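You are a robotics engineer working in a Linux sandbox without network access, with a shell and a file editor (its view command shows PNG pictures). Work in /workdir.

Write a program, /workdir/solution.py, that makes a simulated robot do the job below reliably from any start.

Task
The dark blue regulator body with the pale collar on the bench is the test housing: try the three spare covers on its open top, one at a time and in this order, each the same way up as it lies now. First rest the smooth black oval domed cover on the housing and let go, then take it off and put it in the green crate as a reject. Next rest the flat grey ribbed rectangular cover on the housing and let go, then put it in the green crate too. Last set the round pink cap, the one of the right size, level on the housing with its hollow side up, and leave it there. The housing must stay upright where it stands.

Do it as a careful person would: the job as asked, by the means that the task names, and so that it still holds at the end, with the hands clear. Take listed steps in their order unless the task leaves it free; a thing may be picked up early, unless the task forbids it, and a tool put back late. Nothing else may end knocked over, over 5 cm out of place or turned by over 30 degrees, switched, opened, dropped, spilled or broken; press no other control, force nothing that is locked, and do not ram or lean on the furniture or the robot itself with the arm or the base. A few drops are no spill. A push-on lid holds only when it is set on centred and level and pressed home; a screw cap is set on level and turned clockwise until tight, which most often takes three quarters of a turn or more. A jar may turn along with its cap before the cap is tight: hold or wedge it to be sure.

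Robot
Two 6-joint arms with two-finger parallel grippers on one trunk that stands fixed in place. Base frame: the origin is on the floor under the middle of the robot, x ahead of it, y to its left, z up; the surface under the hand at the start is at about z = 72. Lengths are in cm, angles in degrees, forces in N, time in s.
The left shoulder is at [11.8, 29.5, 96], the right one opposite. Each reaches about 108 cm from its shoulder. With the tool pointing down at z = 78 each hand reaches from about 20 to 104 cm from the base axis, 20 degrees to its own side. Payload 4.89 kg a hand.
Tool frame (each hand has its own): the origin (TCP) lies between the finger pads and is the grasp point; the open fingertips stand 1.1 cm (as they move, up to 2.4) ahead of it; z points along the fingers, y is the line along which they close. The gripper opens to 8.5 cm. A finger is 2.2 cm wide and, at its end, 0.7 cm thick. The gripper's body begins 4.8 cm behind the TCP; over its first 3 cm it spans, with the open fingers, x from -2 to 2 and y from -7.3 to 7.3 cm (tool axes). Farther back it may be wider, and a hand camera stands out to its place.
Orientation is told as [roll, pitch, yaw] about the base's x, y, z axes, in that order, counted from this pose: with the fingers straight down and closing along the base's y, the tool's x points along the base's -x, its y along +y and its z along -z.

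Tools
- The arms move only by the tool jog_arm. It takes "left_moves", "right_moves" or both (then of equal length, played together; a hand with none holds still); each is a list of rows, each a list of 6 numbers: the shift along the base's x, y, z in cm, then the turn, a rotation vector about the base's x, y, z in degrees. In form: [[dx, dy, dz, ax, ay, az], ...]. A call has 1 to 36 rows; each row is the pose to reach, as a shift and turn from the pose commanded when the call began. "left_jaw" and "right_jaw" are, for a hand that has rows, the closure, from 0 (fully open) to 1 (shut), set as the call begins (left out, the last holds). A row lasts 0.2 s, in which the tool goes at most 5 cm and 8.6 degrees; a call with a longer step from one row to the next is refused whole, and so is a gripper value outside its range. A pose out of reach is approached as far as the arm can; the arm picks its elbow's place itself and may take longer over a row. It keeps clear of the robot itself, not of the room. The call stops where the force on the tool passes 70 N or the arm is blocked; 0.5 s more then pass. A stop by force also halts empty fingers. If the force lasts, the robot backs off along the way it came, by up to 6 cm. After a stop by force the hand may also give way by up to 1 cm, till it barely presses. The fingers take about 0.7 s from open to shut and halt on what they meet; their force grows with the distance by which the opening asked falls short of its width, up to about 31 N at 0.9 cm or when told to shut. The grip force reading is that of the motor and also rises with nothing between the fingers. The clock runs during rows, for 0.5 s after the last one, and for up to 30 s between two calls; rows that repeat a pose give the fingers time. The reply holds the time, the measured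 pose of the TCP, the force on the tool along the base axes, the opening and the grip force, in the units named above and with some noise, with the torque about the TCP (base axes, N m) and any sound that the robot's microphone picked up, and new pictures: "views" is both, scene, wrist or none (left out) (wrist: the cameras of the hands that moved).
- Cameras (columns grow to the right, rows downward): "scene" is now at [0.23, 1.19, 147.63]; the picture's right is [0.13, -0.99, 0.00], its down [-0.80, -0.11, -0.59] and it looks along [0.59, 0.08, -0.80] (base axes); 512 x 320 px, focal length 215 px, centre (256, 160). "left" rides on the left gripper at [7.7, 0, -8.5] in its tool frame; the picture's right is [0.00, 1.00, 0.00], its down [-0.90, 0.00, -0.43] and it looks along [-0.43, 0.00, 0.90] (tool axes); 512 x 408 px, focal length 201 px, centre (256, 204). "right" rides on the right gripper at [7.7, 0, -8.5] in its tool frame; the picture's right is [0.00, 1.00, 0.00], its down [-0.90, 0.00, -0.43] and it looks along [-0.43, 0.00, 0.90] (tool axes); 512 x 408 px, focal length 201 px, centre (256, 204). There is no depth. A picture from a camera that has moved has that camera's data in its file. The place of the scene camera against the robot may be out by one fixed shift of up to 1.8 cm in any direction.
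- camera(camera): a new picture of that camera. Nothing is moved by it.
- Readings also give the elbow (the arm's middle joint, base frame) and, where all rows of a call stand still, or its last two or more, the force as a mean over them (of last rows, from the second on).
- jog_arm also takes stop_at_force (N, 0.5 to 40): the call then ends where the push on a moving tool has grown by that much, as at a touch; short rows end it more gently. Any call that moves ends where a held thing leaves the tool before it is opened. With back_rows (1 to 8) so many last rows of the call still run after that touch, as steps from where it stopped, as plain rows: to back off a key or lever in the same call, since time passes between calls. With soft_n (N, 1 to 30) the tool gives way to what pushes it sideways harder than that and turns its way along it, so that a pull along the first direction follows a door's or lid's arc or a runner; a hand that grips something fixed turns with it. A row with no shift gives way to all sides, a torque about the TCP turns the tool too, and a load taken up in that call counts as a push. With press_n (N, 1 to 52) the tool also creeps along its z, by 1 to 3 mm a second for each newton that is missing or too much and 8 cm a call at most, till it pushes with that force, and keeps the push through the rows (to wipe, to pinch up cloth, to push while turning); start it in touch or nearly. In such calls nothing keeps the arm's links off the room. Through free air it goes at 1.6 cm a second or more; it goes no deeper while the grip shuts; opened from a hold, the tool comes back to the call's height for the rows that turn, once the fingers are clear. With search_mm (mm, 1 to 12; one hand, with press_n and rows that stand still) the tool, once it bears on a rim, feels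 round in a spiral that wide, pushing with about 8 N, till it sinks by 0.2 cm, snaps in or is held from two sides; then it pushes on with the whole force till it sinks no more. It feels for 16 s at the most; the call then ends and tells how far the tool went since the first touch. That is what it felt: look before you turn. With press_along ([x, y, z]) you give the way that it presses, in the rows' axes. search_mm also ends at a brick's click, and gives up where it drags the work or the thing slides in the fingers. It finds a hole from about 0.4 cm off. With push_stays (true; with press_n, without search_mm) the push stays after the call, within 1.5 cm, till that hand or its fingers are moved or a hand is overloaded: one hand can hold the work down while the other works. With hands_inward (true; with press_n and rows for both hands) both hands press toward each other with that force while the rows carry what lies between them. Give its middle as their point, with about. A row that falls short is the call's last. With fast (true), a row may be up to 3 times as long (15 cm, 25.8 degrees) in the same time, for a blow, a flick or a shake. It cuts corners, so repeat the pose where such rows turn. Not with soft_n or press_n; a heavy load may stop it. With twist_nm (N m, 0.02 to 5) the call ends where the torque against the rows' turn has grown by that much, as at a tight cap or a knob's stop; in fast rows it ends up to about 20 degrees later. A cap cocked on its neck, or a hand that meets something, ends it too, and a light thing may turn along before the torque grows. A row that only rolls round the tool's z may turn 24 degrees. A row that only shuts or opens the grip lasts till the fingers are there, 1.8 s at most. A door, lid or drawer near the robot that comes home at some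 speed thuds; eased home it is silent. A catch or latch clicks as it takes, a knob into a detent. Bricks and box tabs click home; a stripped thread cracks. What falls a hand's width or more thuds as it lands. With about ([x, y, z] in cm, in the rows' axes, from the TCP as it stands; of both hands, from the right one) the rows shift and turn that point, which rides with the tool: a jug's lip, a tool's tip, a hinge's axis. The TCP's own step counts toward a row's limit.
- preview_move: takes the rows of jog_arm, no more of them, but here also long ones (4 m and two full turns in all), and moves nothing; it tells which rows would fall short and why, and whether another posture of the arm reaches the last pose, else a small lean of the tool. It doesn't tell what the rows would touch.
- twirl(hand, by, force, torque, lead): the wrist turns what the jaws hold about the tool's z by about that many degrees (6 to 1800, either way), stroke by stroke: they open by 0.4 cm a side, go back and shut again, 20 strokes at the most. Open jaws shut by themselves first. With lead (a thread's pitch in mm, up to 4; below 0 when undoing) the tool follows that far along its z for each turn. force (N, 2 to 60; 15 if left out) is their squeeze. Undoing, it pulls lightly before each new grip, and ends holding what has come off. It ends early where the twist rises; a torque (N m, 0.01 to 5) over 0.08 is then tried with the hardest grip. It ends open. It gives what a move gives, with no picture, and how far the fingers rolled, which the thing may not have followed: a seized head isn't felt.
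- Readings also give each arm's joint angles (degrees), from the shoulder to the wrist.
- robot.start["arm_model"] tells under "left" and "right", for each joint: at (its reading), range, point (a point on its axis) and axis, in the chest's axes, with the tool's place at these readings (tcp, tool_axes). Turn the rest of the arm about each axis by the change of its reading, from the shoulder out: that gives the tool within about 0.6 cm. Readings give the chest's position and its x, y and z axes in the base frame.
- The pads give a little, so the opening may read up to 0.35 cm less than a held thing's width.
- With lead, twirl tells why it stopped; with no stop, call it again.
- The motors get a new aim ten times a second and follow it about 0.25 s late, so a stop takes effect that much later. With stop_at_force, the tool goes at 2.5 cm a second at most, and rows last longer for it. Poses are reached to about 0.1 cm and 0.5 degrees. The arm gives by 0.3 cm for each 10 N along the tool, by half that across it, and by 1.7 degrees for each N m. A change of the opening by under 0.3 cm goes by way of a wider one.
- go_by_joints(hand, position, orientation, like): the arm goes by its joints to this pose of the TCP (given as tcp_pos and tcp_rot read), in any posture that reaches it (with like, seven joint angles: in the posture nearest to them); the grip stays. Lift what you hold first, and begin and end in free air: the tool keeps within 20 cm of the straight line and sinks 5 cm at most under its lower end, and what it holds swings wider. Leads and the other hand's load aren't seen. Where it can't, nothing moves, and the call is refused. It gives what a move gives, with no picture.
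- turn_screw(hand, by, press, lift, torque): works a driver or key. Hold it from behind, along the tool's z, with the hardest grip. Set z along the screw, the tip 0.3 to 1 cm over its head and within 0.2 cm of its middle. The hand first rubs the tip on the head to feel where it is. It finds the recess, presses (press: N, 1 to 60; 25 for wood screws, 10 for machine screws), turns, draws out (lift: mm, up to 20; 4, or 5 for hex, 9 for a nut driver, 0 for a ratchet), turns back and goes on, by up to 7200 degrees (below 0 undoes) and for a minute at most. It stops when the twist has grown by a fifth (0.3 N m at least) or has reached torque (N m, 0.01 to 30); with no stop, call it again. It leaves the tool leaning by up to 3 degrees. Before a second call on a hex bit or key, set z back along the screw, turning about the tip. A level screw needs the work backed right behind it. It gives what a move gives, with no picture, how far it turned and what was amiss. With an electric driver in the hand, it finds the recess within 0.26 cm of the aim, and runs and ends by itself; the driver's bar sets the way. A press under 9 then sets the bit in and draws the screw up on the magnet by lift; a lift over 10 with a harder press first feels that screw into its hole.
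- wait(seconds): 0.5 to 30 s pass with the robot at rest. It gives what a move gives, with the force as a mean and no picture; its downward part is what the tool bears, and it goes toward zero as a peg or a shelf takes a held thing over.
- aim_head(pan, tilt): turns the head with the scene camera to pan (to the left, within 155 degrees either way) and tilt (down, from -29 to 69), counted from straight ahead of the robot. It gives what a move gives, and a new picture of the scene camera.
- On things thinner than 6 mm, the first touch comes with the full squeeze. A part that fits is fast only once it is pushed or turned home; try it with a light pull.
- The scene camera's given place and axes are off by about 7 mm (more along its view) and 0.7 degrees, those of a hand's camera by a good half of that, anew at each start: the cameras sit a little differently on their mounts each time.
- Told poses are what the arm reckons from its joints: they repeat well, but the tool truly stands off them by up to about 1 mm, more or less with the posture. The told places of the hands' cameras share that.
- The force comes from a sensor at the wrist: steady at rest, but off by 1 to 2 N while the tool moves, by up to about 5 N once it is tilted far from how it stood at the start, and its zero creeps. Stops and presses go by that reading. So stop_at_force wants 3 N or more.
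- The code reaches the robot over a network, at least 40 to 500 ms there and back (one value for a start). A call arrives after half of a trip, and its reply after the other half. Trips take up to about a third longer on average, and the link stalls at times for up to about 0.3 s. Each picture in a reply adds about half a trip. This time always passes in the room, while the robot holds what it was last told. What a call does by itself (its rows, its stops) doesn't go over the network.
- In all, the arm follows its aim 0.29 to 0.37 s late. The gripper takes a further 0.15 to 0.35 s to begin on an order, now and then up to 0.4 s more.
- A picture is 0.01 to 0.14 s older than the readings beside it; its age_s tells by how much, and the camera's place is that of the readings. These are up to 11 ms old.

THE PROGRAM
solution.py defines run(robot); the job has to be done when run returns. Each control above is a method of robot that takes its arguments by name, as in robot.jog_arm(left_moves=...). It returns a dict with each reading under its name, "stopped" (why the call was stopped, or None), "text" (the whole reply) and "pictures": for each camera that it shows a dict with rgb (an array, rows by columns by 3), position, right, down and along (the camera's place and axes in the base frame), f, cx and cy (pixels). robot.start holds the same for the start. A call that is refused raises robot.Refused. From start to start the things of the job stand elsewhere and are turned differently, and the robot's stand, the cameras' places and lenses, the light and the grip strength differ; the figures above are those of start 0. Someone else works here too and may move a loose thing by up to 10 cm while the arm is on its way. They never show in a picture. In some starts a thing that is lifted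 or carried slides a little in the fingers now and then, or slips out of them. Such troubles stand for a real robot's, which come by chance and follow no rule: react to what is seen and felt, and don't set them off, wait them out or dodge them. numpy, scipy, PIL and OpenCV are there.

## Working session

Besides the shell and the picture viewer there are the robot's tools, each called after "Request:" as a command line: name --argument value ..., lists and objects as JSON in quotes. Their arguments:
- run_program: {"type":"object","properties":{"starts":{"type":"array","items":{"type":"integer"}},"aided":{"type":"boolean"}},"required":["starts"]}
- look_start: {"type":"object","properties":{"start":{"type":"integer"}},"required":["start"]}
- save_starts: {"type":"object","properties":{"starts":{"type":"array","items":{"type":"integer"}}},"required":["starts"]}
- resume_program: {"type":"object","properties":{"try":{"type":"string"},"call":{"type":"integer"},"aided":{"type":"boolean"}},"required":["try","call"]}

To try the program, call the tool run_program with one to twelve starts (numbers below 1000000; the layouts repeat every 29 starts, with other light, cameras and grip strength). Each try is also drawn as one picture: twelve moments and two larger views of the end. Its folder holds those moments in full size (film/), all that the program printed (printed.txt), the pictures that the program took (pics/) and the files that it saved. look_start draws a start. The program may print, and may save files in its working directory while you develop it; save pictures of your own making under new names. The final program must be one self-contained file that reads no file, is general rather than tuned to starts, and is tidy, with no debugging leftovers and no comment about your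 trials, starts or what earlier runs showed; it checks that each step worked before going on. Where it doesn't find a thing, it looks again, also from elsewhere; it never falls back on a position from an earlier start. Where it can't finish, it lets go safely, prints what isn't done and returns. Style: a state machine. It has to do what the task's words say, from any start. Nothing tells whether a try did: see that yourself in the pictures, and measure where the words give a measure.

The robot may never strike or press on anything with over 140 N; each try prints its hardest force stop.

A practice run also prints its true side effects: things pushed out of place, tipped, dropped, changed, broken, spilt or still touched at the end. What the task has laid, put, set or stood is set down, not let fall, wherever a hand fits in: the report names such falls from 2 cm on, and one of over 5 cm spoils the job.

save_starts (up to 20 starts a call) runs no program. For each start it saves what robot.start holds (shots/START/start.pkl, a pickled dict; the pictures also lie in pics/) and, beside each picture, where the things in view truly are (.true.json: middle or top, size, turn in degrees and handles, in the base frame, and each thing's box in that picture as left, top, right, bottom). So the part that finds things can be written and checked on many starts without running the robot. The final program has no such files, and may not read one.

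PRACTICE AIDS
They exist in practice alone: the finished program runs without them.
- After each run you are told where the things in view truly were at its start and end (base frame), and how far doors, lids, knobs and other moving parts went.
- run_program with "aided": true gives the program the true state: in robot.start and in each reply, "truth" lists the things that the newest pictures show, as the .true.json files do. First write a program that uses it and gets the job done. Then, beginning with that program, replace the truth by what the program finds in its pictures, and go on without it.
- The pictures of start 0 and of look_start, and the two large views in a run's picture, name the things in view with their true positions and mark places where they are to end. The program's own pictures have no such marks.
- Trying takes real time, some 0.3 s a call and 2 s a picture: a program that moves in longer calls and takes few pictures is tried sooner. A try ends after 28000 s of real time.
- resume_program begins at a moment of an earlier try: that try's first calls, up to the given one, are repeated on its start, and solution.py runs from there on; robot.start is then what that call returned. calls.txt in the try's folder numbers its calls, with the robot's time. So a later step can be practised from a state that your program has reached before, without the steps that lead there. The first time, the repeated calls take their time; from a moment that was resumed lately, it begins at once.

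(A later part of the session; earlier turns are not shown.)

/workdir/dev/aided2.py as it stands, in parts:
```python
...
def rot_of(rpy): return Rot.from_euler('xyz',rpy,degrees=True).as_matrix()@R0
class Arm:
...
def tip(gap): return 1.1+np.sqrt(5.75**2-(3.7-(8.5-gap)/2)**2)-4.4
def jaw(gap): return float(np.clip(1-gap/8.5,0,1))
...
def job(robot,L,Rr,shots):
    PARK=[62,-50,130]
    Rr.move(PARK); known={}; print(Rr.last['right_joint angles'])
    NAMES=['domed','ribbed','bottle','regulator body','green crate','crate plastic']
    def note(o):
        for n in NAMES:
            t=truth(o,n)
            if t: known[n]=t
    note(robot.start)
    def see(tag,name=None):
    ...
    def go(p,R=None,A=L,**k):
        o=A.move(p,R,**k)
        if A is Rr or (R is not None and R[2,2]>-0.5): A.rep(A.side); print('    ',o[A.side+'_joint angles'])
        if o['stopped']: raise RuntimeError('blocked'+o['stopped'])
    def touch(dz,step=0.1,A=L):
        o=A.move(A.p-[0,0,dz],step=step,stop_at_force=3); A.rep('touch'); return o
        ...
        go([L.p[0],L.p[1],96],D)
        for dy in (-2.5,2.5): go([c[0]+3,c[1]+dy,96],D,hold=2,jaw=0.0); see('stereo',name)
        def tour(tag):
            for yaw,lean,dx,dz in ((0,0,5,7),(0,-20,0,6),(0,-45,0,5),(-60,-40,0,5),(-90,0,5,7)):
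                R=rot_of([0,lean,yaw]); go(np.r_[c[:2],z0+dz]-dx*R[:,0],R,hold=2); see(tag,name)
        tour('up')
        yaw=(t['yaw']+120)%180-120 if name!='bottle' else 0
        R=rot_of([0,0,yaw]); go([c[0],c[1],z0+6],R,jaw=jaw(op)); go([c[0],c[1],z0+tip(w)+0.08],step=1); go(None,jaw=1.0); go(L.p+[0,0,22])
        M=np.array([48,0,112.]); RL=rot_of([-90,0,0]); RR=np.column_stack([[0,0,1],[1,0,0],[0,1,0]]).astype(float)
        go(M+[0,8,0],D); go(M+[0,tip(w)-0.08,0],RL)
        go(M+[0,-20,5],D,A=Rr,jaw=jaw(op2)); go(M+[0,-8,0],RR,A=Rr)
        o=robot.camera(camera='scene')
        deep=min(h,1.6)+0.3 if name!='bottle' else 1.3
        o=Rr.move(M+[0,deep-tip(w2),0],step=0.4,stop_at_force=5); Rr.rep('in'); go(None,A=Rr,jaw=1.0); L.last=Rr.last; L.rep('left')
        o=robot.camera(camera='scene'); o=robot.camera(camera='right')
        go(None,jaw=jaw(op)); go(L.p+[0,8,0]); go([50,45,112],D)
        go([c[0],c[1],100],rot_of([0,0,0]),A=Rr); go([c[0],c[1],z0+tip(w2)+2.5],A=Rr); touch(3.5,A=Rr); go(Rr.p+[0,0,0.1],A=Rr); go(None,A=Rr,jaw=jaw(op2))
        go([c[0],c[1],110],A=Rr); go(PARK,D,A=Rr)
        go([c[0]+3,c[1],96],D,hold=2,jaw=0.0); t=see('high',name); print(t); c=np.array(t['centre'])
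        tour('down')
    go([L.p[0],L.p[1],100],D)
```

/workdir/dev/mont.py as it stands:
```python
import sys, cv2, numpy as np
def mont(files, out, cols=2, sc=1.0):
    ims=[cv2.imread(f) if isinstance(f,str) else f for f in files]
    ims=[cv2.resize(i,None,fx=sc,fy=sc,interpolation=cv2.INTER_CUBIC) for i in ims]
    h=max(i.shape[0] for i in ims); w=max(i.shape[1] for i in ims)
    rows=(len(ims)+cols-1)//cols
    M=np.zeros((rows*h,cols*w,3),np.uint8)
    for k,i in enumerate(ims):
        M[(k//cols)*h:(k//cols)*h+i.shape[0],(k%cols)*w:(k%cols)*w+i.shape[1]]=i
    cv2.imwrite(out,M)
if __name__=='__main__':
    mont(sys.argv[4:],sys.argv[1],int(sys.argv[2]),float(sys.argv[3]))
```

```bash
cd /workdir; cut -c1-150 runs/006_start7/log.txt; tail -5 runs/006_start0/log.txt | cut -c1-150; python3 dev/mont.py dev/a.png 3 1 $(ls runs/006_start7/pics/*scene.png | tail -1) $(ls runs/006_start7/pics/*right.png | tail -1) $(ls runs/006_start0/film/* | head -12| tail -1)
```

```text
[-21.9, 13.0, 0.0, 51.7, 64.5, 89.8, -21.9]
left t 85.8 cmd [ 48.     1.29 112.  ] [48.0, 1.5, 111.97] [-87.7, -0.2, -0.1] F [0.6, 0.9, 1.9] gap 7.8 27.6
     [3.9, 20.1, 0.0, 123.4, 202.7, 4.5, 59.0]
right t 88.4 cmd [ 48. -20. 117.] [47.98, -19.97, 117.0] [-0.1, 0.0, -0.1] F [-0.1, 0.3, 0.4] gap 8.53 0.0
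     [11.3, -4.8, 0.0, 90.7, 85.8, 90.1, 11.4]
right t 92.4 cmd [ 48.  -8. 112.] [48.05, -8.02, 111.94] [-45.5, 89.9, -135.7] F [1.8, -5.0, 2.7] gap 8.53 0.1
     [-5.0, 6.8, 0.0, 107.6, 25.5, 4.8, 1.2]
in t 98.2 cmd [ 48.     0.56 112.  ] [48.02, 0.56, 111.97] [-50.5, 90.0, -140.4] F [1.8, -5.1, 2.4] gap 8.53 0.1
right t 100.4 cmd [ 48.     0.56 112.  ] [48.01, 0.52, 111.97] [-51.0, 90.0, -140.9] F [1.8, -5.0, 2.2] gap 7.97 27.5
     [6.5, 10.9, 0.0, 102.7, 23.1, -6.4, -0.4]
left t 100.4 cmd [ 48.     1.29 112.  ] [48.01, 1.51, 111.96] [-87.7, -0.2, 0.0] F [0.0, 1.5, 2.4] gap 7.8 27.4
right t 107.7 cmd [ 44.1  19.5 100. ] [46.98, 4.67, 110.02] [38.5, 70.3, -37.9] F [-1.5, -1.0, 17.3] gap 7.97 27.9
     [12.4, 33.6, 0.0, 78.4, -66.2, -15.3, -100.6]
stopped stopped in row 3 (right hand): the held thing left the tool; the commanded pose is now the measured one
right t 109.1 cmd [ 47.19   4.63 104.91] [47.19, 4.63, 104.91] [38.3, 69.9, -38.1] F [13.0, -1.8, 0.2] gap 3.68 5.2
     [12.3, 36.7, 0.0, 81.3, -60.3, -15.6, -100.9]
right t 96.3 cmd [ 45.   19.1 100. ] [47.35, 4.4, 109.53] [38.1, 70.4, -38.6] F [1.5, 1.7, -0.2] gap 7.94 30.6
     [12.1, 34.0, 0.0, 78.6, -65.9, -15.3, -100.8]
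stopped stopped in row 6 (right hand): the force on the tool passed its limit at 117 N (the readings are from after the stop); the commanded pose is n
right t 98.5 cmd [47.41  4.44 89.92] [47.41, 4.44, 89.92] [20.3, 71.6, -55.3] F [1.7, 1.8, 5.8] gap 7.94 30.6
     [12.4, 49.7, 0.0, 83.9, -49.8, -17.2, -100.1]
```

View /workdir/dev/a.png

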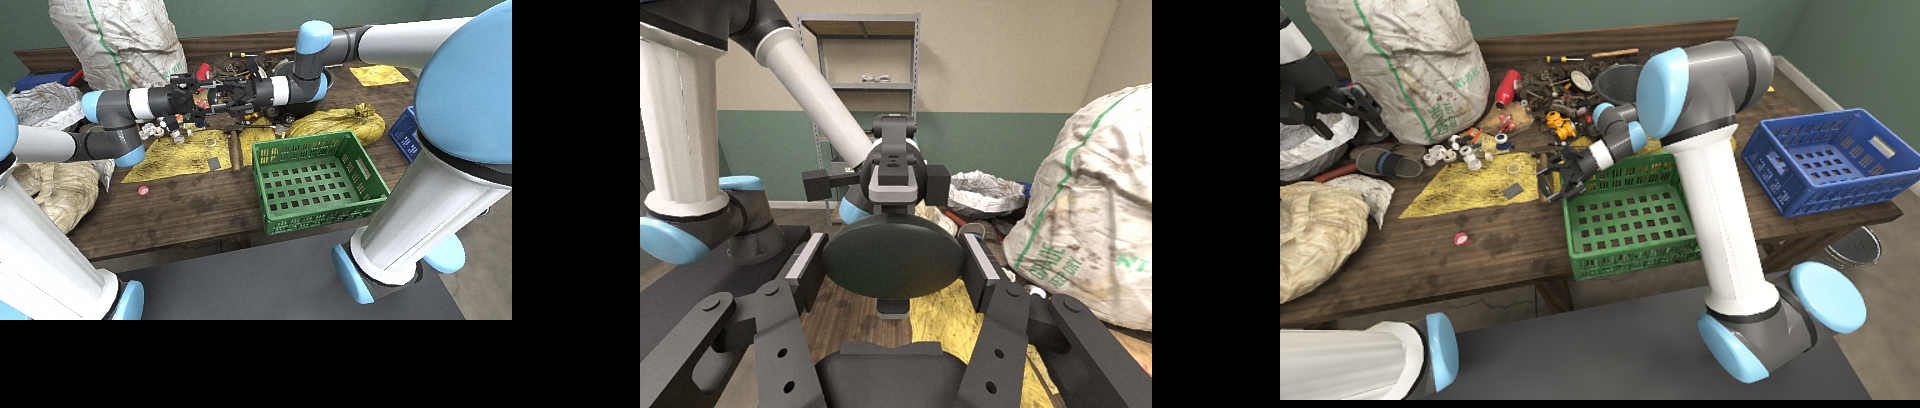

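```bash
cd /workdir; python3 - <<'E'
s=open('dev/aided2.py').read()
s=s.replace("""RL=rot_of([-90,0,0]); RR=np.column_stack([[0,0,1],[1,0,0],[0,1,0]]).astype(float)""","""RL=rot_of([-90,0,-35]); RR=rot_of([0,-90,55]); d=RR[:,2]""")
s=s.replace("go(M+[0,8,0],D); go(M+[0,tip(w)-0.08,0],RL)","go(M+8*d,rot_of([0,0,-35])); go(M+(tip(w)-0.08)*d,RL)")
s=s.replace("go(M+[0,-20,5],D,A=Rr,jaw=jaw(op2)); go(M+[0,-8,0],RR,A=Rr)","go(M-20*d+[0,0,5],rot_of([0,0,55]),A=Rr,jaw=jaw(op2)); go(M-8*d,RR,A=Rr)")
s=s.replace("M+[0,deep-tip(w2),0]","M+(deep-tip(w2))*d").replace("go(L.p+[0,8,0]);","go(L.p+8*d);")
s=s.replace("""raise RuntimeError('blocked'+o['stopped'])""","""raise RuntimeError('blocked'+o['stopped'])
        if np.linalg.norm(A.p-o[A.side+'_tcp_pos'])>1 or np.abs(A.R-rot_of(o[A.side+'_tcp_rot'])).max()>0.06: raise RuntimeError('short')""")
s=s.replace("go([c[0],c[1],100],rot_of([0,0,0]),A=Rr)","go([c[0],c[1],104],rot_of([0,0,30]),A=Rr)").replace("PARK=[62,-50,130]","PARK=[64,-46,135]")
open('dev/aided2.py','w').write(s); open('solution.py','w').write(s)
E
```

```text
(no output)
```

Request:
run_program --starts '[7,0]' --aided true

```text
start 7: the program crashed; ended at 260 s after 140 calls; force stops 0; side effects: none; picture: runs/007_start7/film.png
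truly, at the start (base frame, cm): domed plastic cover middle [44.1, 19.5, 73.4], turned 49.0 degrees; regulator body middle [81.4, 12.2, 74.6], turned -100.0 degrees; crate plastic top [35.5, -29.1, 73.2], turned -90.0 degrees; ribbed plastic cover middle [55.1, 7.0, 72.6], turned 12.0 degrees; bottle cap middle [46.4, 35.3, 72.8], turned 38.0 degrees; yellow sack end middle [66.7, -14.9, 72.2], turned -90.0 degrees; green crate middle [35.5, -29.1, 80.5], turned -90.0 degrees; broken plastic housing middle [64.9, -27.0, 73.4], turned 156.0 degrees; club hammer middle [61.7, -3.0, 73.9], turned -93.0 degrees; plastic chip middle [70.2, -23.8, 72.9], turned -87.0 degrees; cold chisel middle [73.8, -16.6, 73.1], turned -99.0 degrees; open cream sack middle [45.7, 67.5, 81.6], turned -90.0 degrees; cap nut middle [69.6, -1.3, 72.7], turned -79.0 degrees; pipe bush middle [76.3, -8.4, 73.6], turned -77.0 degrees; black sandal middle [75.4, 52.6, 75.6], turned 68.0 degrees; zinc shard middle [76.0, -2.3, 73.0], turned -87.0 degrees
truly, at the end (base frame, cm): domed plastic cover middle [44.2, 19.5, 73.4], turned -60.0 degrees; regulator body middle [81.4, 12.2, 74.6], turned -100.0 degrees; crate plastic top [35.5, -29.1, 73.2], turned -90.0 degrees; ribbed plastic cover middle [55.1, 7.0, 72.6], turned -59.0 degrees; bottle cap middle [46.4, 35.3, 72.8], turned 38.0 degrees; trodden yellow sack middle [63.9, 22.7, 72.2], turned -90.0 degrees; brass nipple middle [74.0, 31.9, 72.9], turned 6.0 degrees; plastic cap middle [72.0, 22.5, 73.2], turned 146.0 degrees; threaded plastic ring middle [74.6, 24.2, 74.3], turned 2.0 degrees; rubber diaphragm middle [76.8, 28.7, 73.6], turned -81.0 degrees; plastic nipple middle [77.4, 39.6, 73.4], turned 145.0 degrees; threaded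 plastic ring middle [78.4, 36.4, 74.2], turned -149.0 degrees; plastic collar middle [78.5, 32.6, 72.7], turned -90.0 degrees; threaded plastic ring middle [74.0, 17.0, 74.1], turned -1.0 degrees; broken plastic collar middle [79.9, 32.4, 73.0], turned 13.0 degrees; plastic collar middle [79.2, 26.2, 74.0], turned -96.0 degrees
truly, parts that move: orange regulator knob turns from 0 (shut) to 90 (open) degrees: 0 at the start, 0 to 0 on the way, 0 at the end; red regulator knob turns from 0 (shut) to 90 (open) degrees: -0 at the start, -0 to -0 on the way, -0 at the end; pliers handle turns from 0 (shut) to 28 (open) degrees: 0 at the start, 0 to 0 on the way, 0 at the end
Traceback (most recent call last):
  File "solution.py", line 36, in run
    try: job(robot,L,Rr,shots)
         ~~~^^^^^^^^^^^^^^^^^^
  File "solution.py", line 74, in job
    tour('up')
    ~~~~^^^^^^
  File "solution.py", line 73, in tour
    R=rot_of([0,lean,yaw]); go(np.r_[c[:2],z0+dz]-dx*R[:,0],R,hold=2); see(tag,name)
                            ~~^^^^^^^^^^^^^^^^^^^^^^^^^^^^^^^^^^^^^^^
  File "solution.py", line 55, in go
    if np.linalg.norm(A.p-o[A.side+'_tcp_pos'])>1 or np.abs(A.R-rot_of(o[A.side+'_tcp_rot'])).max()>0.06: raise RuntimeError('short')
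                                                                                                          ^^^^^^^^^^^^^^^^^^^^^^^^^^^
RuntimeError: short

start 0: the program crashed; ended at 225 s after 140 calls; force stops 0; side effects: none; picture: runs/007_start0/film.png
truly, at the start (base frame, cm): domed plastic cover middle [45.0, 19.1, 73.4], turned -154.0 degrees; regulator body middle [86.4, 22.2, 74.6], turned -100.0 degrees; crate plastic top [40.5, -19.1, 73.2], turned -90.0 degrees; ribbed plastic cover middle [61.8, 18.3, 72.6], turned -60.0 degrees; bottle cap middle [45.2, 33.7, 72.8], turned 138.0 degrees; green crate middle [40.5, -19.1, 80.5], turned -90.0 degrees; open cream sack middle [50.7, 77.5, 81.6], turned -90.0 degrees
truly, at the end (base frame, cm): domed plastic cover middle [45.0, 19.1, 73.4], turned 120.0 degrees; regulator body middle [86.4, 22.2, 74.6], turned -100.0 degrees; crate plastic top [40.5, -19.1, 73.2], turned -90.0 degrees; ribbed plastic cover middle [61.8, 18.4, 72.6], turned -59.0 degrees; bottle cap middle [50.6, 32.3, 72.8], turned 138.0 degrees; trodden yellow sack middle [68.9, 32.7, 72.2], turned -90.0 degrees; plastic ring middle [72.4, 17.8, 72.8], turned -96.0 degrees; plastic cap middle [77.0, 32.6, 73.2], turned 146.0 degrees; threaded plastic ring middle [79.6, 34.2, 74.3], turned 3.0 degrees; threaded plastic ring middle [79.0, 27.0, 74.1], turned -1.0 degrees; brass nipple middle [79.0, 41.9, 72.9], turned 6.0 degrees; rubber diaphragm middle [81.8, 38.7, 73.6], turned -81.0 degrees; threaded plastic ring middle [83.8, 32.3, 73.0], turned -92.0 degrees; valve spindle middle [87.7, 30.2, 73.2], turned -89.0 degrees; plastic collar middle [84.2, 36.3, 74.0], turned -96.0 degrees; plastic collar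 middle [83.5, 42.6, 72.7], turned -90.0 degrees
truly, parts that move: orange regulator knob turns from 0 (shut) to 90 (open) degrees: 0 at the start, 0 to 0 on the way, 0 at the end; red regulator knob turns from 0 (shut) to 90 (open) degrees: -0 at the start, -0 to -0 on the way, -0 at the end
Traceback (most recent call last):
  File "solution.py", line 36, in run
    try: job(robot,L,Rr,shots)
         ~~~^^^^^^^^^^^^^^^^^^
  File "solution.py", line 74, in job
    tour('up')
    ~~~~^^^^^^
  File "solution.py", line 73, in tour
    R=rot_of([0,lean,yaw]); go(np.r_[c[:2],z0+dz]-dx*R[:,0],R,hold=2); see(tag,name)
                            ~~^^^^^^^^^^^^^^^^^^^^^^^^^^^^^^^^^^^^^^^
  File "solution.py", line 55, in go
    if np.linalg.norm(A.p-o[A.side+'_tcp_pos'])>1 or np.abs(A.R-rot_of(o[A.side+'_tcp_rot'])).max()>0.06: raise RuntimeError('short')
                                                                                                          ^^^^^^^^^^^^^^^^^^^^^^^^^^^
RuntimeError: short
```

```bash
cd /workdir && ls . src dev runs && cat src/a_geometry.py
```

```text
.:
dev
pics
runs
shots
solution.py
src
start0
tools_list.py

dev:
a.png
aided1.py
aided2.py
b.png
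cal.py
common.py
geo.py
lib.py
mont.py
sum1.py
t1.py
t2.py
t3.py
t4.py
t5.py
t6.py
t7.py

runs:
003_start2
004_start2
005_start0
005_start1
005_start3
005_start4
005_start5
005_start6
006_start0
006_start7
007_start0
007_start7

src:
a_geometry.py
b_vision.py
"""Try the three spare covers on the test housing; crate the two rejects and leave the cap on.

The left hand does the work and its camera does the measuring. Lengths are in cm, angles in
degrees and forces in N, in the base frame unless said otherwise.
"""
import itertools
from dataclasses import dataclass
from enum import Enum, auto

import cv2
import numpy as np
from scipy.optimize import least_squares
from scipy.spatial.transform import Rotation

# ------------------------------------------------------------------------------------ geometry

X, Y, UP = np.eye(3)
FINGERS_DOWN = np.diag([-1.0, 1.0, -1.0])


def turn(vector):
    """The matrix of a rotation vector."""
    return Rotation.from_rotvec(vector, degrees=True).as_matrix()


def turn_between(old, new):
    """The rotation vector that takes one set of axes to another."""
    return Rotation.from_matrix(new @ old.T).as_rotvec(degrees=True)


def tool_axes(yaw=0.0, lean=0.0):
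    """Fingers down, leant about the line along which they close, then turned about the vertical."""
    return turn(yaw * UP) @ turn(lean * Y) @ FINGERS_DOWN


def heading(vector):
    return np.degrees(np.arctan2(vector[1], vector[0]))


def wrap(angle, period=360.0):
    return (angle + period / 2) % period - period / 2


def at_height(point, z):
    return np.array([point[0], point[1], z], float)


def apart(a, b):
    """The level distance between two points."""
    return float(np.hypot(a[0] - b[0], a[1] - b[1]))


def box(xs, ys, zs):
    return np.array(list(itertools.product(xs, ys, zs)), float)


def ring(radius, z, radius_y=None):
    a = np.linspace(0, 2 * np.pi, 48, endpoint=False)
    return np.column_stack([radius * np.cos(a), (radius_y or radius) * np.sin(a), np.full(48, z)])


def level_grid(centre, half, cell):
    """Points of a level square; columns run along x, rows along y."""
    steps = np.arange(-round(half / cell), round(half / cell) + 1) * cell
    x, y = np.meshgrid(steps, steps)
    return np.stack([x, y, np.zeros_like(x)], -1) + centre


@dataclass
class Pose:
    """A place and axes; for a thing seen, also how well the pictures bear it out (0 to 1)."""
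    at: np.ndarray
    axes: np.ndarray
    trust: float = 0.0

    def to_base(self, points):
        return points @ self.axes.T + self.at

    def to_own(self, points):
        return (points - self.at) @ self.axes

    def carrying(self, inner):
        """The pose in the base frame of something whose pose is given in this one."""
        return Pose(self.to_base(inner.at), self.axes @ inner.axes, inner.trust)

    def seen_from(self, frame):
        return Pose(frame.to_own(self.at), frame.axes.T @ self.axes, self.trust)

    def nudged(self, change):
        return Pose(self.at + change[:3], turn(change[3:]) @ self.axes)

    @property
    def tilt(self):
        return float(np.degrees(np.arccos(np.clip(self.axes[2, 2], -1, 1))))


# ------------------------------------------------------------------------------------- gripper

FULL_GAP = 8.5


def fingertip(gap):
    """How far the fingertips stand ahead of the TCP: they swing forward on links as they close."""
    return np.sqrt(5.75 ** 2 - (gap / 2 - 0.55) ** 2) - 3.3


def gripper_solids(gap):
    """Convex pieces (corner points, tool frame) that make up the hand: pads, links, palm, camera."""
    inner, tip = gap / 2, fingertip(gap)
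    pad = np.vstack([box((-1.1, 1.1), (inner, inner + 0.8), (tip,)),
                     box((-1.1, 1.1), (inner, inner + 1.4), (tip - 3.9,))])
    links = np.vstack([box((-1.9, 1.9), (inner + 0.3, inner + 1.5), (tip - 3.9,)),
                       box((-1.4, 1.4), (inner + 3.1,), (tip - 4.5,)),
                       box((-1.9, 1.9), (0.9, 7.3), (-8.0,))])
    palm = np.vstack([ring(3.75, -6.5, 4.3), ring(4.5, -20.0)])
    camera = box((4.0, 10.8), (-2.6, 2.6), (-14.0, -7.2))
    return [pad, pad * (1, -1, 1), links, links * (1, -1, 1), palm, camera]


# -------------------------------------------------------------------------------------- things

@dataclass(eq=False)
class Shape:
    """A thing as convex parts about its middle, topmost first: (points, colour class)."""
    name: str
    parts: list
    round: bool

    @property
    def points(self):
        return np.vstack([points for points, _ in self.parts])

    @property
    def half_height(self):
        return -self.points[:, 2].min()

    def foot(self, pose):
        return pose.to_base(self.points)[:, 2].min()

    def top(self, pose):
        return pose.to_base(self.points)[:, 2].max()


DOME = Shape("black domed cover", [(np.vstack(
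    [ring(4.0 * np.cos(a), 2.8 * np.sin(a) - 1.4, 2.8 * np.cos(a))
     for a in np.linspace(0, 1.5, 12)]), "black")], False)
PLATE = Shape("grey ribbed cover", [(box((-3.2, 3.2), (-2.4, 2.4), (-0.25, 0.15)), "grey")], False)
CAP = Shape("pink cap", [(np.vstack([ring(1.9, 0.8), ring(1.8, -0.8)]), "pink")], True)
HOUSING = Shape("housing", [(ring(1.52, 2.25), "blue"),
                            (np.vstack([ring(2.15, 2.1), ring(2.4, 1.7), ring(2.4, 1.0)]), "pale"),
                            (ring(3.1, -2.25), "blue")], True)
CRATE = Shape("green crate", [(box((-20, 20), (-15, 15), (-8.5, 8.5)), "green")], False)
```

```bash
cd /workdir && cat src/b_vision.py && cat dev/common.py dev/t5.py dev/mont.py
```

```text
# ------------------------------------------------------------------------------------ pictures

def ramp(value, none, full):
    return np.clip((value - none) / (full - none), 0, 1)


# How much a pixel looks like each colour, from its red and blue tints and its brightness.
COLOURS = {
    "black": lambda r, b, light: ramp(np.hypot(r + 0.07, b + 0.01), 0.15, 0.08) * ramp(light, 150, 110),
    "grey": lambda r, b, light: (ramp(np.hypot(r, b), 0.13, 0.06)
                                 * ramp(light, 30, 55) * ramp(light, 250, 225)),
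    "pink": lambda r, b, light: ramp(r, 0.15, 0.3) * ramp(b - 0.15 * r, -0.08, -0.01),
    "blue": lambda r, b, light: ramp(b, 0.08, 0.2) * ramp(r, 0.03, -0.07),
    "pale": lambda r, b, light: ramp(np.hypot(r, b), 0.3, 0.16) * ramp(light, 90, 140),
    "green": lambda r, b, light: ramp(r, -0.12, -0.22) * ramp(b, -0.05, -0.14),
}


def sample(image, pixels):
    """The image's values at pixel positions (column, row); zero outside."""
    pixels = np.asarray(pixels, np.float32)
    grid = pixels[None] if pixels.ndim == 2 else pixels
    values = cv2.remap(image, grid[..., 0], grid[..., 1], cv2.INTER_LINEAR)
    return values[0] if pixels.ndim == 2 else values


def tints(rgb):
    logs = np.log(rgb + 8)
    return logs[..., 0] - logs[..., 1], logs[..., 2] - logs[..., 1], rgb[..., 1]


def colour_gains(pictures):
    """Gains that take out a camera's colour cast, from the bright, nearly colourless things it sees."""
    rgb = np.vstack([cv2.blur(p["rgb"], (3, 3))[::2, ::2].reshape(-1, 3) for p in pictures]).astype(np.float32)
    red, blue, _ = tints(rgb[(rgb[:, 1] > np.percentile(rgb[:, 1], 65)) & (rgb.max(1) < 245)])
    cast = np.array([0.05, -0.07])
    for reach in (0.14, 0.11, 0.08, 0.06, 0.05, 0.05):
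        near = np.hypot(red - cast[0], blue - cast[1]) < reach
        if near.sum() > 50:
            cast = np.array([np.median(red[near]), np.percentile(blue[near], 70)])
    return np.exp([-cast[0], 0, -cast[1]])


class View:
    """A picture with its camera, corrected for the mount's error and the colour cast."""

    def __init__(self, picture, mount=np.zeros(6), gains=np.ones(3)):
        told = np.column_stack([picture["right"], picture["down"], picture["along"]])
        self.eye = Pose(np.asarray(picture["position"], float), told).carrying(Pose(mount[:3], turn(mount[3:])))
        self.focal = picture["f"]
        self.centre = np.array([picture["cx"], picture["cy"]]) - 0.5
        self.rgb = cv2.GaussianBlur((picture["rgb"] * gains).astype(np.float32), (0, 0), 0.6)
        self.colours = {}
        self.clear = np.zeros(self.rgb.shape[:2], np.float32)
        self.clear[2:-2, 2:-2] = 1
        if "tool" in picture:
            for solid in gripper_solids(picture["gap"])[:-1]:
                self.hide(picture["tool"].to_base(np.maximum(solid, (-np.inf, -np.inf, -8.0))))

    def pixels(self, points):
        own = self.eye.to_own(points)
        return self.centre + self.focal * own[..., :2] / np.maximum(own[..., 2:], 0.1)

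    def rays(self, pixels):
        own = np.column_stack([(pixels - self.centre) / self.focal, np.ones(len(pixels))])
        return own @ self.eye.axes.T / np.linalg.norm(own, axis=1, keepdims=True)

    def colour(self, name):
        if name not in self.colours:
            self.colours[name] = COLOURS[name](*tints(self.rgb)).astype(np.float32)
        return self.colours[name]

    def paint(self, image, points, value, margin=0):
        """Fill the outline of a convex solid."""
        hull = cv2.convexHull(np.round(self.pixels(points)).astype(np.int32))
        cv2.fillConvexPoly(image, hull, value)
        if margin:
            cv2.polylines(image, [hull], True, value, 2 * margin)
        return image

    def hide(self, points):
        """Leave out what a convex solid covers."""
        self.paint(self.clear, points, 0, 2)

    def texture(self, grid, coarse=5.0):
        """The fine pattern of light and dark at a grid's points, and where it can be seen."""
        pixels = self.pixels(grid)
        logs = np.log(sample(self.rgb.mean(2), pixels) + 15)
        fine = cv2.GaussianBlur(logs, (0, 0), 0.8) - cv2.GaussianBlur(logs, (0, 0), coarse)
        return np.clip(128 + 250 * fine, 0, 255).astype(np.uint8), (sample(self.clear, pixels) > 0.99).astype(np.uint8)


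# --------------------------------------------------------------------------------- calibration

def common_marks(views, grid):
    """For each pair of views, the pixels at which both show the same marks on a level surface."""
    flat = [view.texture(grid) for view in views]
    marks = []
    for i, j in itertools.combinations(range(len(views)), 2):
        (first, first_seen), (second, second_seen) = flat[i], flat[j]
        both = cv2.erode(first_seen & second_seen, np.ones((25, 25)))
        here = cv2.goodFeaturesToTrack(first, 250, 0.005, 9, mask=both, blockSize=7)
        if here is None:
            continue
        there, found, _ = cv2.calcOpticalFlowPyrLK(first, second, here, None, winSize=(17, 17), maxLevel=3)
        alike = [k for k in np.flatnonzero(found) if cv2.matchTemplate(
            cv2.getRectSubPix(first, (17, 17), here[k, 0].tolist()),
            cv2.getRectSubPix(second, (17, 17), there[k, 0].tolist()), cv2.TM_CCOEFF_NORMED)[0, 0] > 0.9]
        if alike:
            cell = grid[0, 1, 0] - grid[0, 0, 0]
            places = [grid[0, 0] + cell * np.pad(spots[alike, 0], ((0, 0), (0, 1))) for spots in (here, there)]
            marks.append((i, j, views[i].pixels(places[0]), views[j].pixels(places[1])))
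    return marks


def calibrate(pictures, middle):
    """The hand camera's mount error (shift and turn in its own axes) and the bench's height.

    With the right mount, the rays from any two pictures to the same mark meet.
    """
    told = [View(picture) for picture in pictures]

    def crossings(mount, marks):
        eyes = [view.eye.carrying(Pose(mount[:3], turn(mount[3:]))) for view in told]
        misses, heights = [], []
        for i, j, here, there in marks:
            a = told[i].rays(here) @ told[i].eye.axes @ eyes[i].axes.T
            b = told[j].rays(there) @ told[j].eye.axes @ eyes[j].axes.T
            across, base = np.cross(a, b), eyes[j].at - eyes[i].at
            size = np.linalg.norm(across, axis=1)
            misses.append(across @ base / size)
            heights.append(eyes[i].at[2] + a[:, 2] * (np.cross(base, b) * across).sum(1) / size ** 2)
        return np.concatenate(misses), np.concatenate(heights)

    mount, bench = np.zeros(6), middle[2]
    for _ in range(2):
        marks = common_marks([View(p, mount) for p in pictures], level_grid(at_height(middle, bench), 36, 0.15))
        if sum(len(mark[2]) for mark in marks) < 150:
            return None
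        mount = least_squares(lambda m: np.append(crossings(m, marks)[0], 0.03 * m), mount,
                              loss="soft_l1", f_scale=0.03).x
        bench = np.percentile(crossings(mount, marks)[1], 15)
    return mount, bench


# ------------------------------------------------------------------------------ finding things

def outlines(view, shape, pose):
    """For each part: points along its visible outline, their pixels and the outward directions there."""
    clear = view.clear.copy()
    for points, colour in shape.parts:
        pixels = view.pixels(pose.to_base(points))
        order = cv2.convexHull(pixels.astype(np.float32), returnPoints=False)[:, 0]
        loop = points[np.append(order, order[0])]
        run = np.append(0, np.cumsum(np.linalg.norm(np.diff(loop, axis=0), axis=1)))
        stops = (np.arange(90) + 0.5) / 90 * run[-1]
        own, ahead = (np.column_stack([np.interp(s, run, axis) for axis in loop.T]) for s in (stops, stops + 0.01))
        spots = view.pixels(pose.to_base(own))
        along = view.pixels(pose.to_base(ahead)) - spots
        outward = along[:, ::-1] * (1, -1) / (np.linalg.norm(along, axis=1, keepdims=True) + 1e-9)
        shown = (sample(clear, spots + outward) > 0.99) & (sample(clear, spots - outward) > 0.99)
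        if shown.any():
            yield colour, own[shown], spots[shown], outward[shown]
        view.paint(clear, pose.to_base(points), 0)


def edges(view, colour, spots, outward, reach):
    """How far out from each spot the colour ends, in pixels, and how plainly (0 to 1)."""
    offsets = np.arange(-reach, reach + 0.01, 0.25)
    sideways = outward[:, None, ::-1] * (1, -1)

    def profile(image, *shifts):
        return np.mean([sample(image, spots[:, None] + (offsets[:, None] + shift) * outward[:, None] + side * sideways)
                        for shift in shifts for side in (-1, 1)], axis=0)

    inner, outer = profile(view.rgb, -0.75), profile(view.rgb, 0.75)
    change = outer - inner
    step = np.linalg.norm(change, axis=2)
    level = (inner + outer) / 2 + 20
    contrast = np.linalg.norm(change / level, axis=2) + 3 * np.std(change / level, axis=2)
    match = view.colour(colour)
    ending = np.maximum(profile(match, -1.5, -2.5), profile(match, -3.5, -4.5) * (0.8 if colour == "black" else 0.3))
    ending *= 1 - 0.8 * profile(match, 1.5, 2.5)
    peak = (step >= cv2.dilate(step, np.ones((1, 5)))) & (profile(view.clear, 0) > 0.99)
    peak[:, [0, -1]] = False
    plain = peak * ending * contrast / (contrast + 0.25)
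    best = np.argmax(plain * np.exp(-0.5 * (offsets / reach) ** 2), axis=1)
    return offsets[best], plain[np.arange(len(best)), best]


def fit(views, shape, guess, height_play=0.5, tilt_play=0.1, reach=8):
    """Pull the shape's outline onto its edges in the views; the plays tell how far the guess may be off."""
    play = np.array([10, 10, height_play, tilt_play, tilt_play, 0.01 if shape.round and guess.tilt < 20 else 60])
    change, probes = np.zeros(6), np.diag([0.01] * 3 + [0.1] * 3)
    for span in (reach, reach, reach / 2 + 1, 3, 2, 2):
        pose, slopes, misses, weights = guess.nudged(change), [], [], []
        probed = [guess.nudged(change + probe) for probe in probes]
        for view in views:
            for colour, own, spots, outward in outlines(view, shape, pose):
                miss, plain = edges(view, colour, spots, outward, span)
                slopes.append(np.column_stack([((view.pixels(p.to_base(own)) - spots) * outward).sum(1)
                                               for p in probed]) / np.diag(probes))
                misses.append(miss)
                weights.append(plain)
        if sum(map(len, misses)) < 15:
            return Pose(guess.at, guess.axes)
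        slopes, misses, weights = map(np.concatenate, (slopes, misses, weights))
        step = np.zeros(6)
        for scale in np.geomspace(span, max(span / 5, 0.5), 5):
            weighted = slopes.T * weights / (1 + ((misses - slopes @ step) / scale) ** 2) ** 2
            step = np.linalg.solve(weighted @ slopes + np.diag(play ** -2.0), weighted @ misses - change / play ** 2)
        change += step
    pose = guess.nudged(change)
    outlined = np.mean((weights > 0.12) & (abs(misses - slopes @ step) < 1.2))
    pose.trust = float(outlined * filled(views, shape, pose))
    return pose


def filled(views, shape, pose):
    """How much of the shape's visible area has its colours."""
    matching = area = 0.0
    for view in views:
        clear = view.clear.copy()
        for points, colour in shape.parts:
            inside = view.paint(np.zeros_like(clear), pose.to_base(points), 1) * clear
            match = view.colour(colour)
            if shape is CAP:
                match = np.maximum.reduce([match, view.colour("pale"), view.colour("grey")])
            matching += (match * inside).sum()
            area += inside.sum()
            clear -= inside
    return matching / max(area, 1)


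def candidates(view, shape, centre, half, count=3):
    """Where in a level square the view has a patch with the shape's colour and outline."""
    radius = np.linalg.norm(shape.points[:, :2], axis=1).max()
    cell = max(radius / 15, 0.2)
    rise = shape.half_height * UP if shape in (HOUSING, CRATE) else 0
    grid = level_grid(centre + rise, half + radius, cell)
    pixels = view.pixels(grid)
    seen = sample(view.clear, pixels)
    size = round(radius / cell) + 5

    def stencil(points, yaw):
        hull = cv2.convexHull(np.round((points @ turn(yaw * UP).T)[:, :2] / cell + size).astype(np.int32))
        return cv2.fillConvexPoly(np.zeros((2 * size + 1,) * 2, np.float32), hull, 1)

    def share(colour, area):
        match = sample(view.colour(colour), pixels) * seen
        total, shown = (cv2.filter2D(image, -1, area, borderType=cv2.BORDER_CONSTANT) for image in (match, seen))
        return total / np.maximum(shown, 0.7 * area.sum())

    points, colour = shape.parts[0]
    yaws, scores = [0] if shape.round else range(0, 180, 15), []
    for yaw in yaws:
        inside = stencil(points, yaw)
        if shape is HOUSING:
            scores.append(np.sqrt(abs(share(colour, inside) * share("pale", stencil(shape.parts[1][0], yaw) - inside))))
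        else:
            scores.append(share(colour, inside) - share(colour, cv2.dilate(inside, np.ones((7, 7))) - inside))
    score, found = np.max(scores, axis=0), []
    for _ in range(count):
        row, column = np.unravel_index(np.argmax(score), score.shape)
        if score[row, column] < 0.15:
            break
        yaw = yaws[np.argmax([each[row, column] for each in scores])]
        found.append(Pose(grid[row, column] - rise, turn(yaw * UP)))
        cv2.circle(score, (int(column), int(row)), int(radius / cell), 0, -1)
    return found
import pickle,glob,sys,time,warnings
exec(''.join(open(f).read() for f in sorted(glob.glob('/workdir/src/*.py'))))
sys.path.insert(0,'/workdir/dev')
from mont import mont
np.set_printoptions(precision=2,suppress=True,linewidth=200)
SH={'domed':DOME,'ribbed':PLATE,'bottle':CAP,'regulator body':HOUSING,'green crate':CRATE}
def rot_of(rpy): return Rotation.from_euler('xyz',rpy,degrees=True).as_matrix()@FINGERS_DOWN
def load(d):
    S=pickle.load(open(d+'/shots.pkl','rb'))
    for x in S:
        if 'tcp' in x: x['pic']['tool']=Pose(np.array(x['tcp']),rot_of(x['rot'])); x['pic']['gap']=x['gap']
    return S
def tpose(t): return Pose(np.array(t['centre'],float),turn(t['yaw']*UP))
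def draw(view,shape,pose,half=55,sc=3,txt=''):
    im=np.clip(view.rgb*(0.6+0.4*view.clear[...,None])+(1-view.clear[...,None])*np.array([40,0,0]),0,255).astype(np.uint8)[:,:,::-1]
    c=view.pixels(pose.at); 
    M=np.array([[sc,0,sc*(half-c[0])],[0,sc,sc*(half-c[1])]]); im=cv2.warpAffine(im,M,(int(2*half*sc),)*2,flags=cv2.INTER_CUBIC)
    for col,own,spots,outw in outlines(view,shape,pose):
        m,pl=edges(view,col,spots,outw,2)
        for s,mm,p in zip(spots,m,pl):
            cv2.circle(im,tuple(np.round(M@np.r_[s,1]).astype(int).tolist()),1,(0,255,0) if p>0.12 and abs(mm)<1.2 else (0,0,255),-1)
    cv2.putText(im,txt,(2,14),0,0.45,(255,255,0),1)
    return im
exec(open('dev/common.py').read())
E={}
for s in (0,1,3,4,5,6):
    S=load(f'runs/005_start{s}'); cal=[x['pic'] for x in S if x['tag']=='cal']
    t=time.time(); m,b=calibrate(cal,np.array([60,20,72.])); g=colour_gains(cal); 
    v=View(cal[0],m,g); pc=np.median(sample(v.rgb,v.pixels(tpose(S[0]['truth']['ribbed']).to_base(ring(1.5,0)))),0)
    print(s,m,round(b,2),g,np.array(tints(pc)),round(time.time()-t,1))
    for x in S:
        if x['tag']=='scene': continue
        v=View(x['pic'],m,g)
        for n in ([x['name']] if x['name'] else [])+(['regulator body'] if x['tag'] in('housing','above') else []):
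            T=tpose(x['truth'][n])
            if n!=x['name']: v.hide(tpose(x['truth'][x['name']]).to_base(SH[x['name']].points))
            p=fit([v],SH[n],T.nudged(np.array([.3,-.3,0,0,0,5])),1.0 if n==x['name'] or x['tag']=='housing' else 0.01)
            if x['truth'][n]['tilt']<2: E.setdefault((n,x['tag']),[]).append(np.r_[(p.at-T.at)@x['pic']['tool'].axes*(-1,1,-1),wrap(heading(p.axes[:,0])-heading(T.axes[:,0]),180),p.trust])
for k in sorted(E):
    e=np.array(E[k]); print(str(k).ljust(32),len(e),e.mean(0),e.std(0),e[:,4].min().round(2))
import sys, cv2, numpy as np
def mont(files, out, cols=2, sc=1.0):
    ims=[cv2.imread(f) if isinstance(f,str) else f for f in files]
    ims=[cv2.resize(i,None,fx=sc,fy=sc,interpolation=cv2.INTER_CUBIC) for i in ims]
    h=max(i.shape[0] for i in ims); w=max(i.shape[1] for i in ims)
    rows=(len(ims)+cols-1)//cols
    M=np.zeros((rows*h,cols*w,3),np.uint8)
    for k,i in enumerate(ims):
        M[(k//cols)*h:(k//cols)*h+i.shape[0],(k%cols)*w:(k%cols)*w+i.shape[1]]=i
    cv2.imwrite(out,M)
if __name__=='__main__':
    mont(sys.argv[4:],sys.argv[1],int(sys.argv[2]),float(sys.argv[3]))
```

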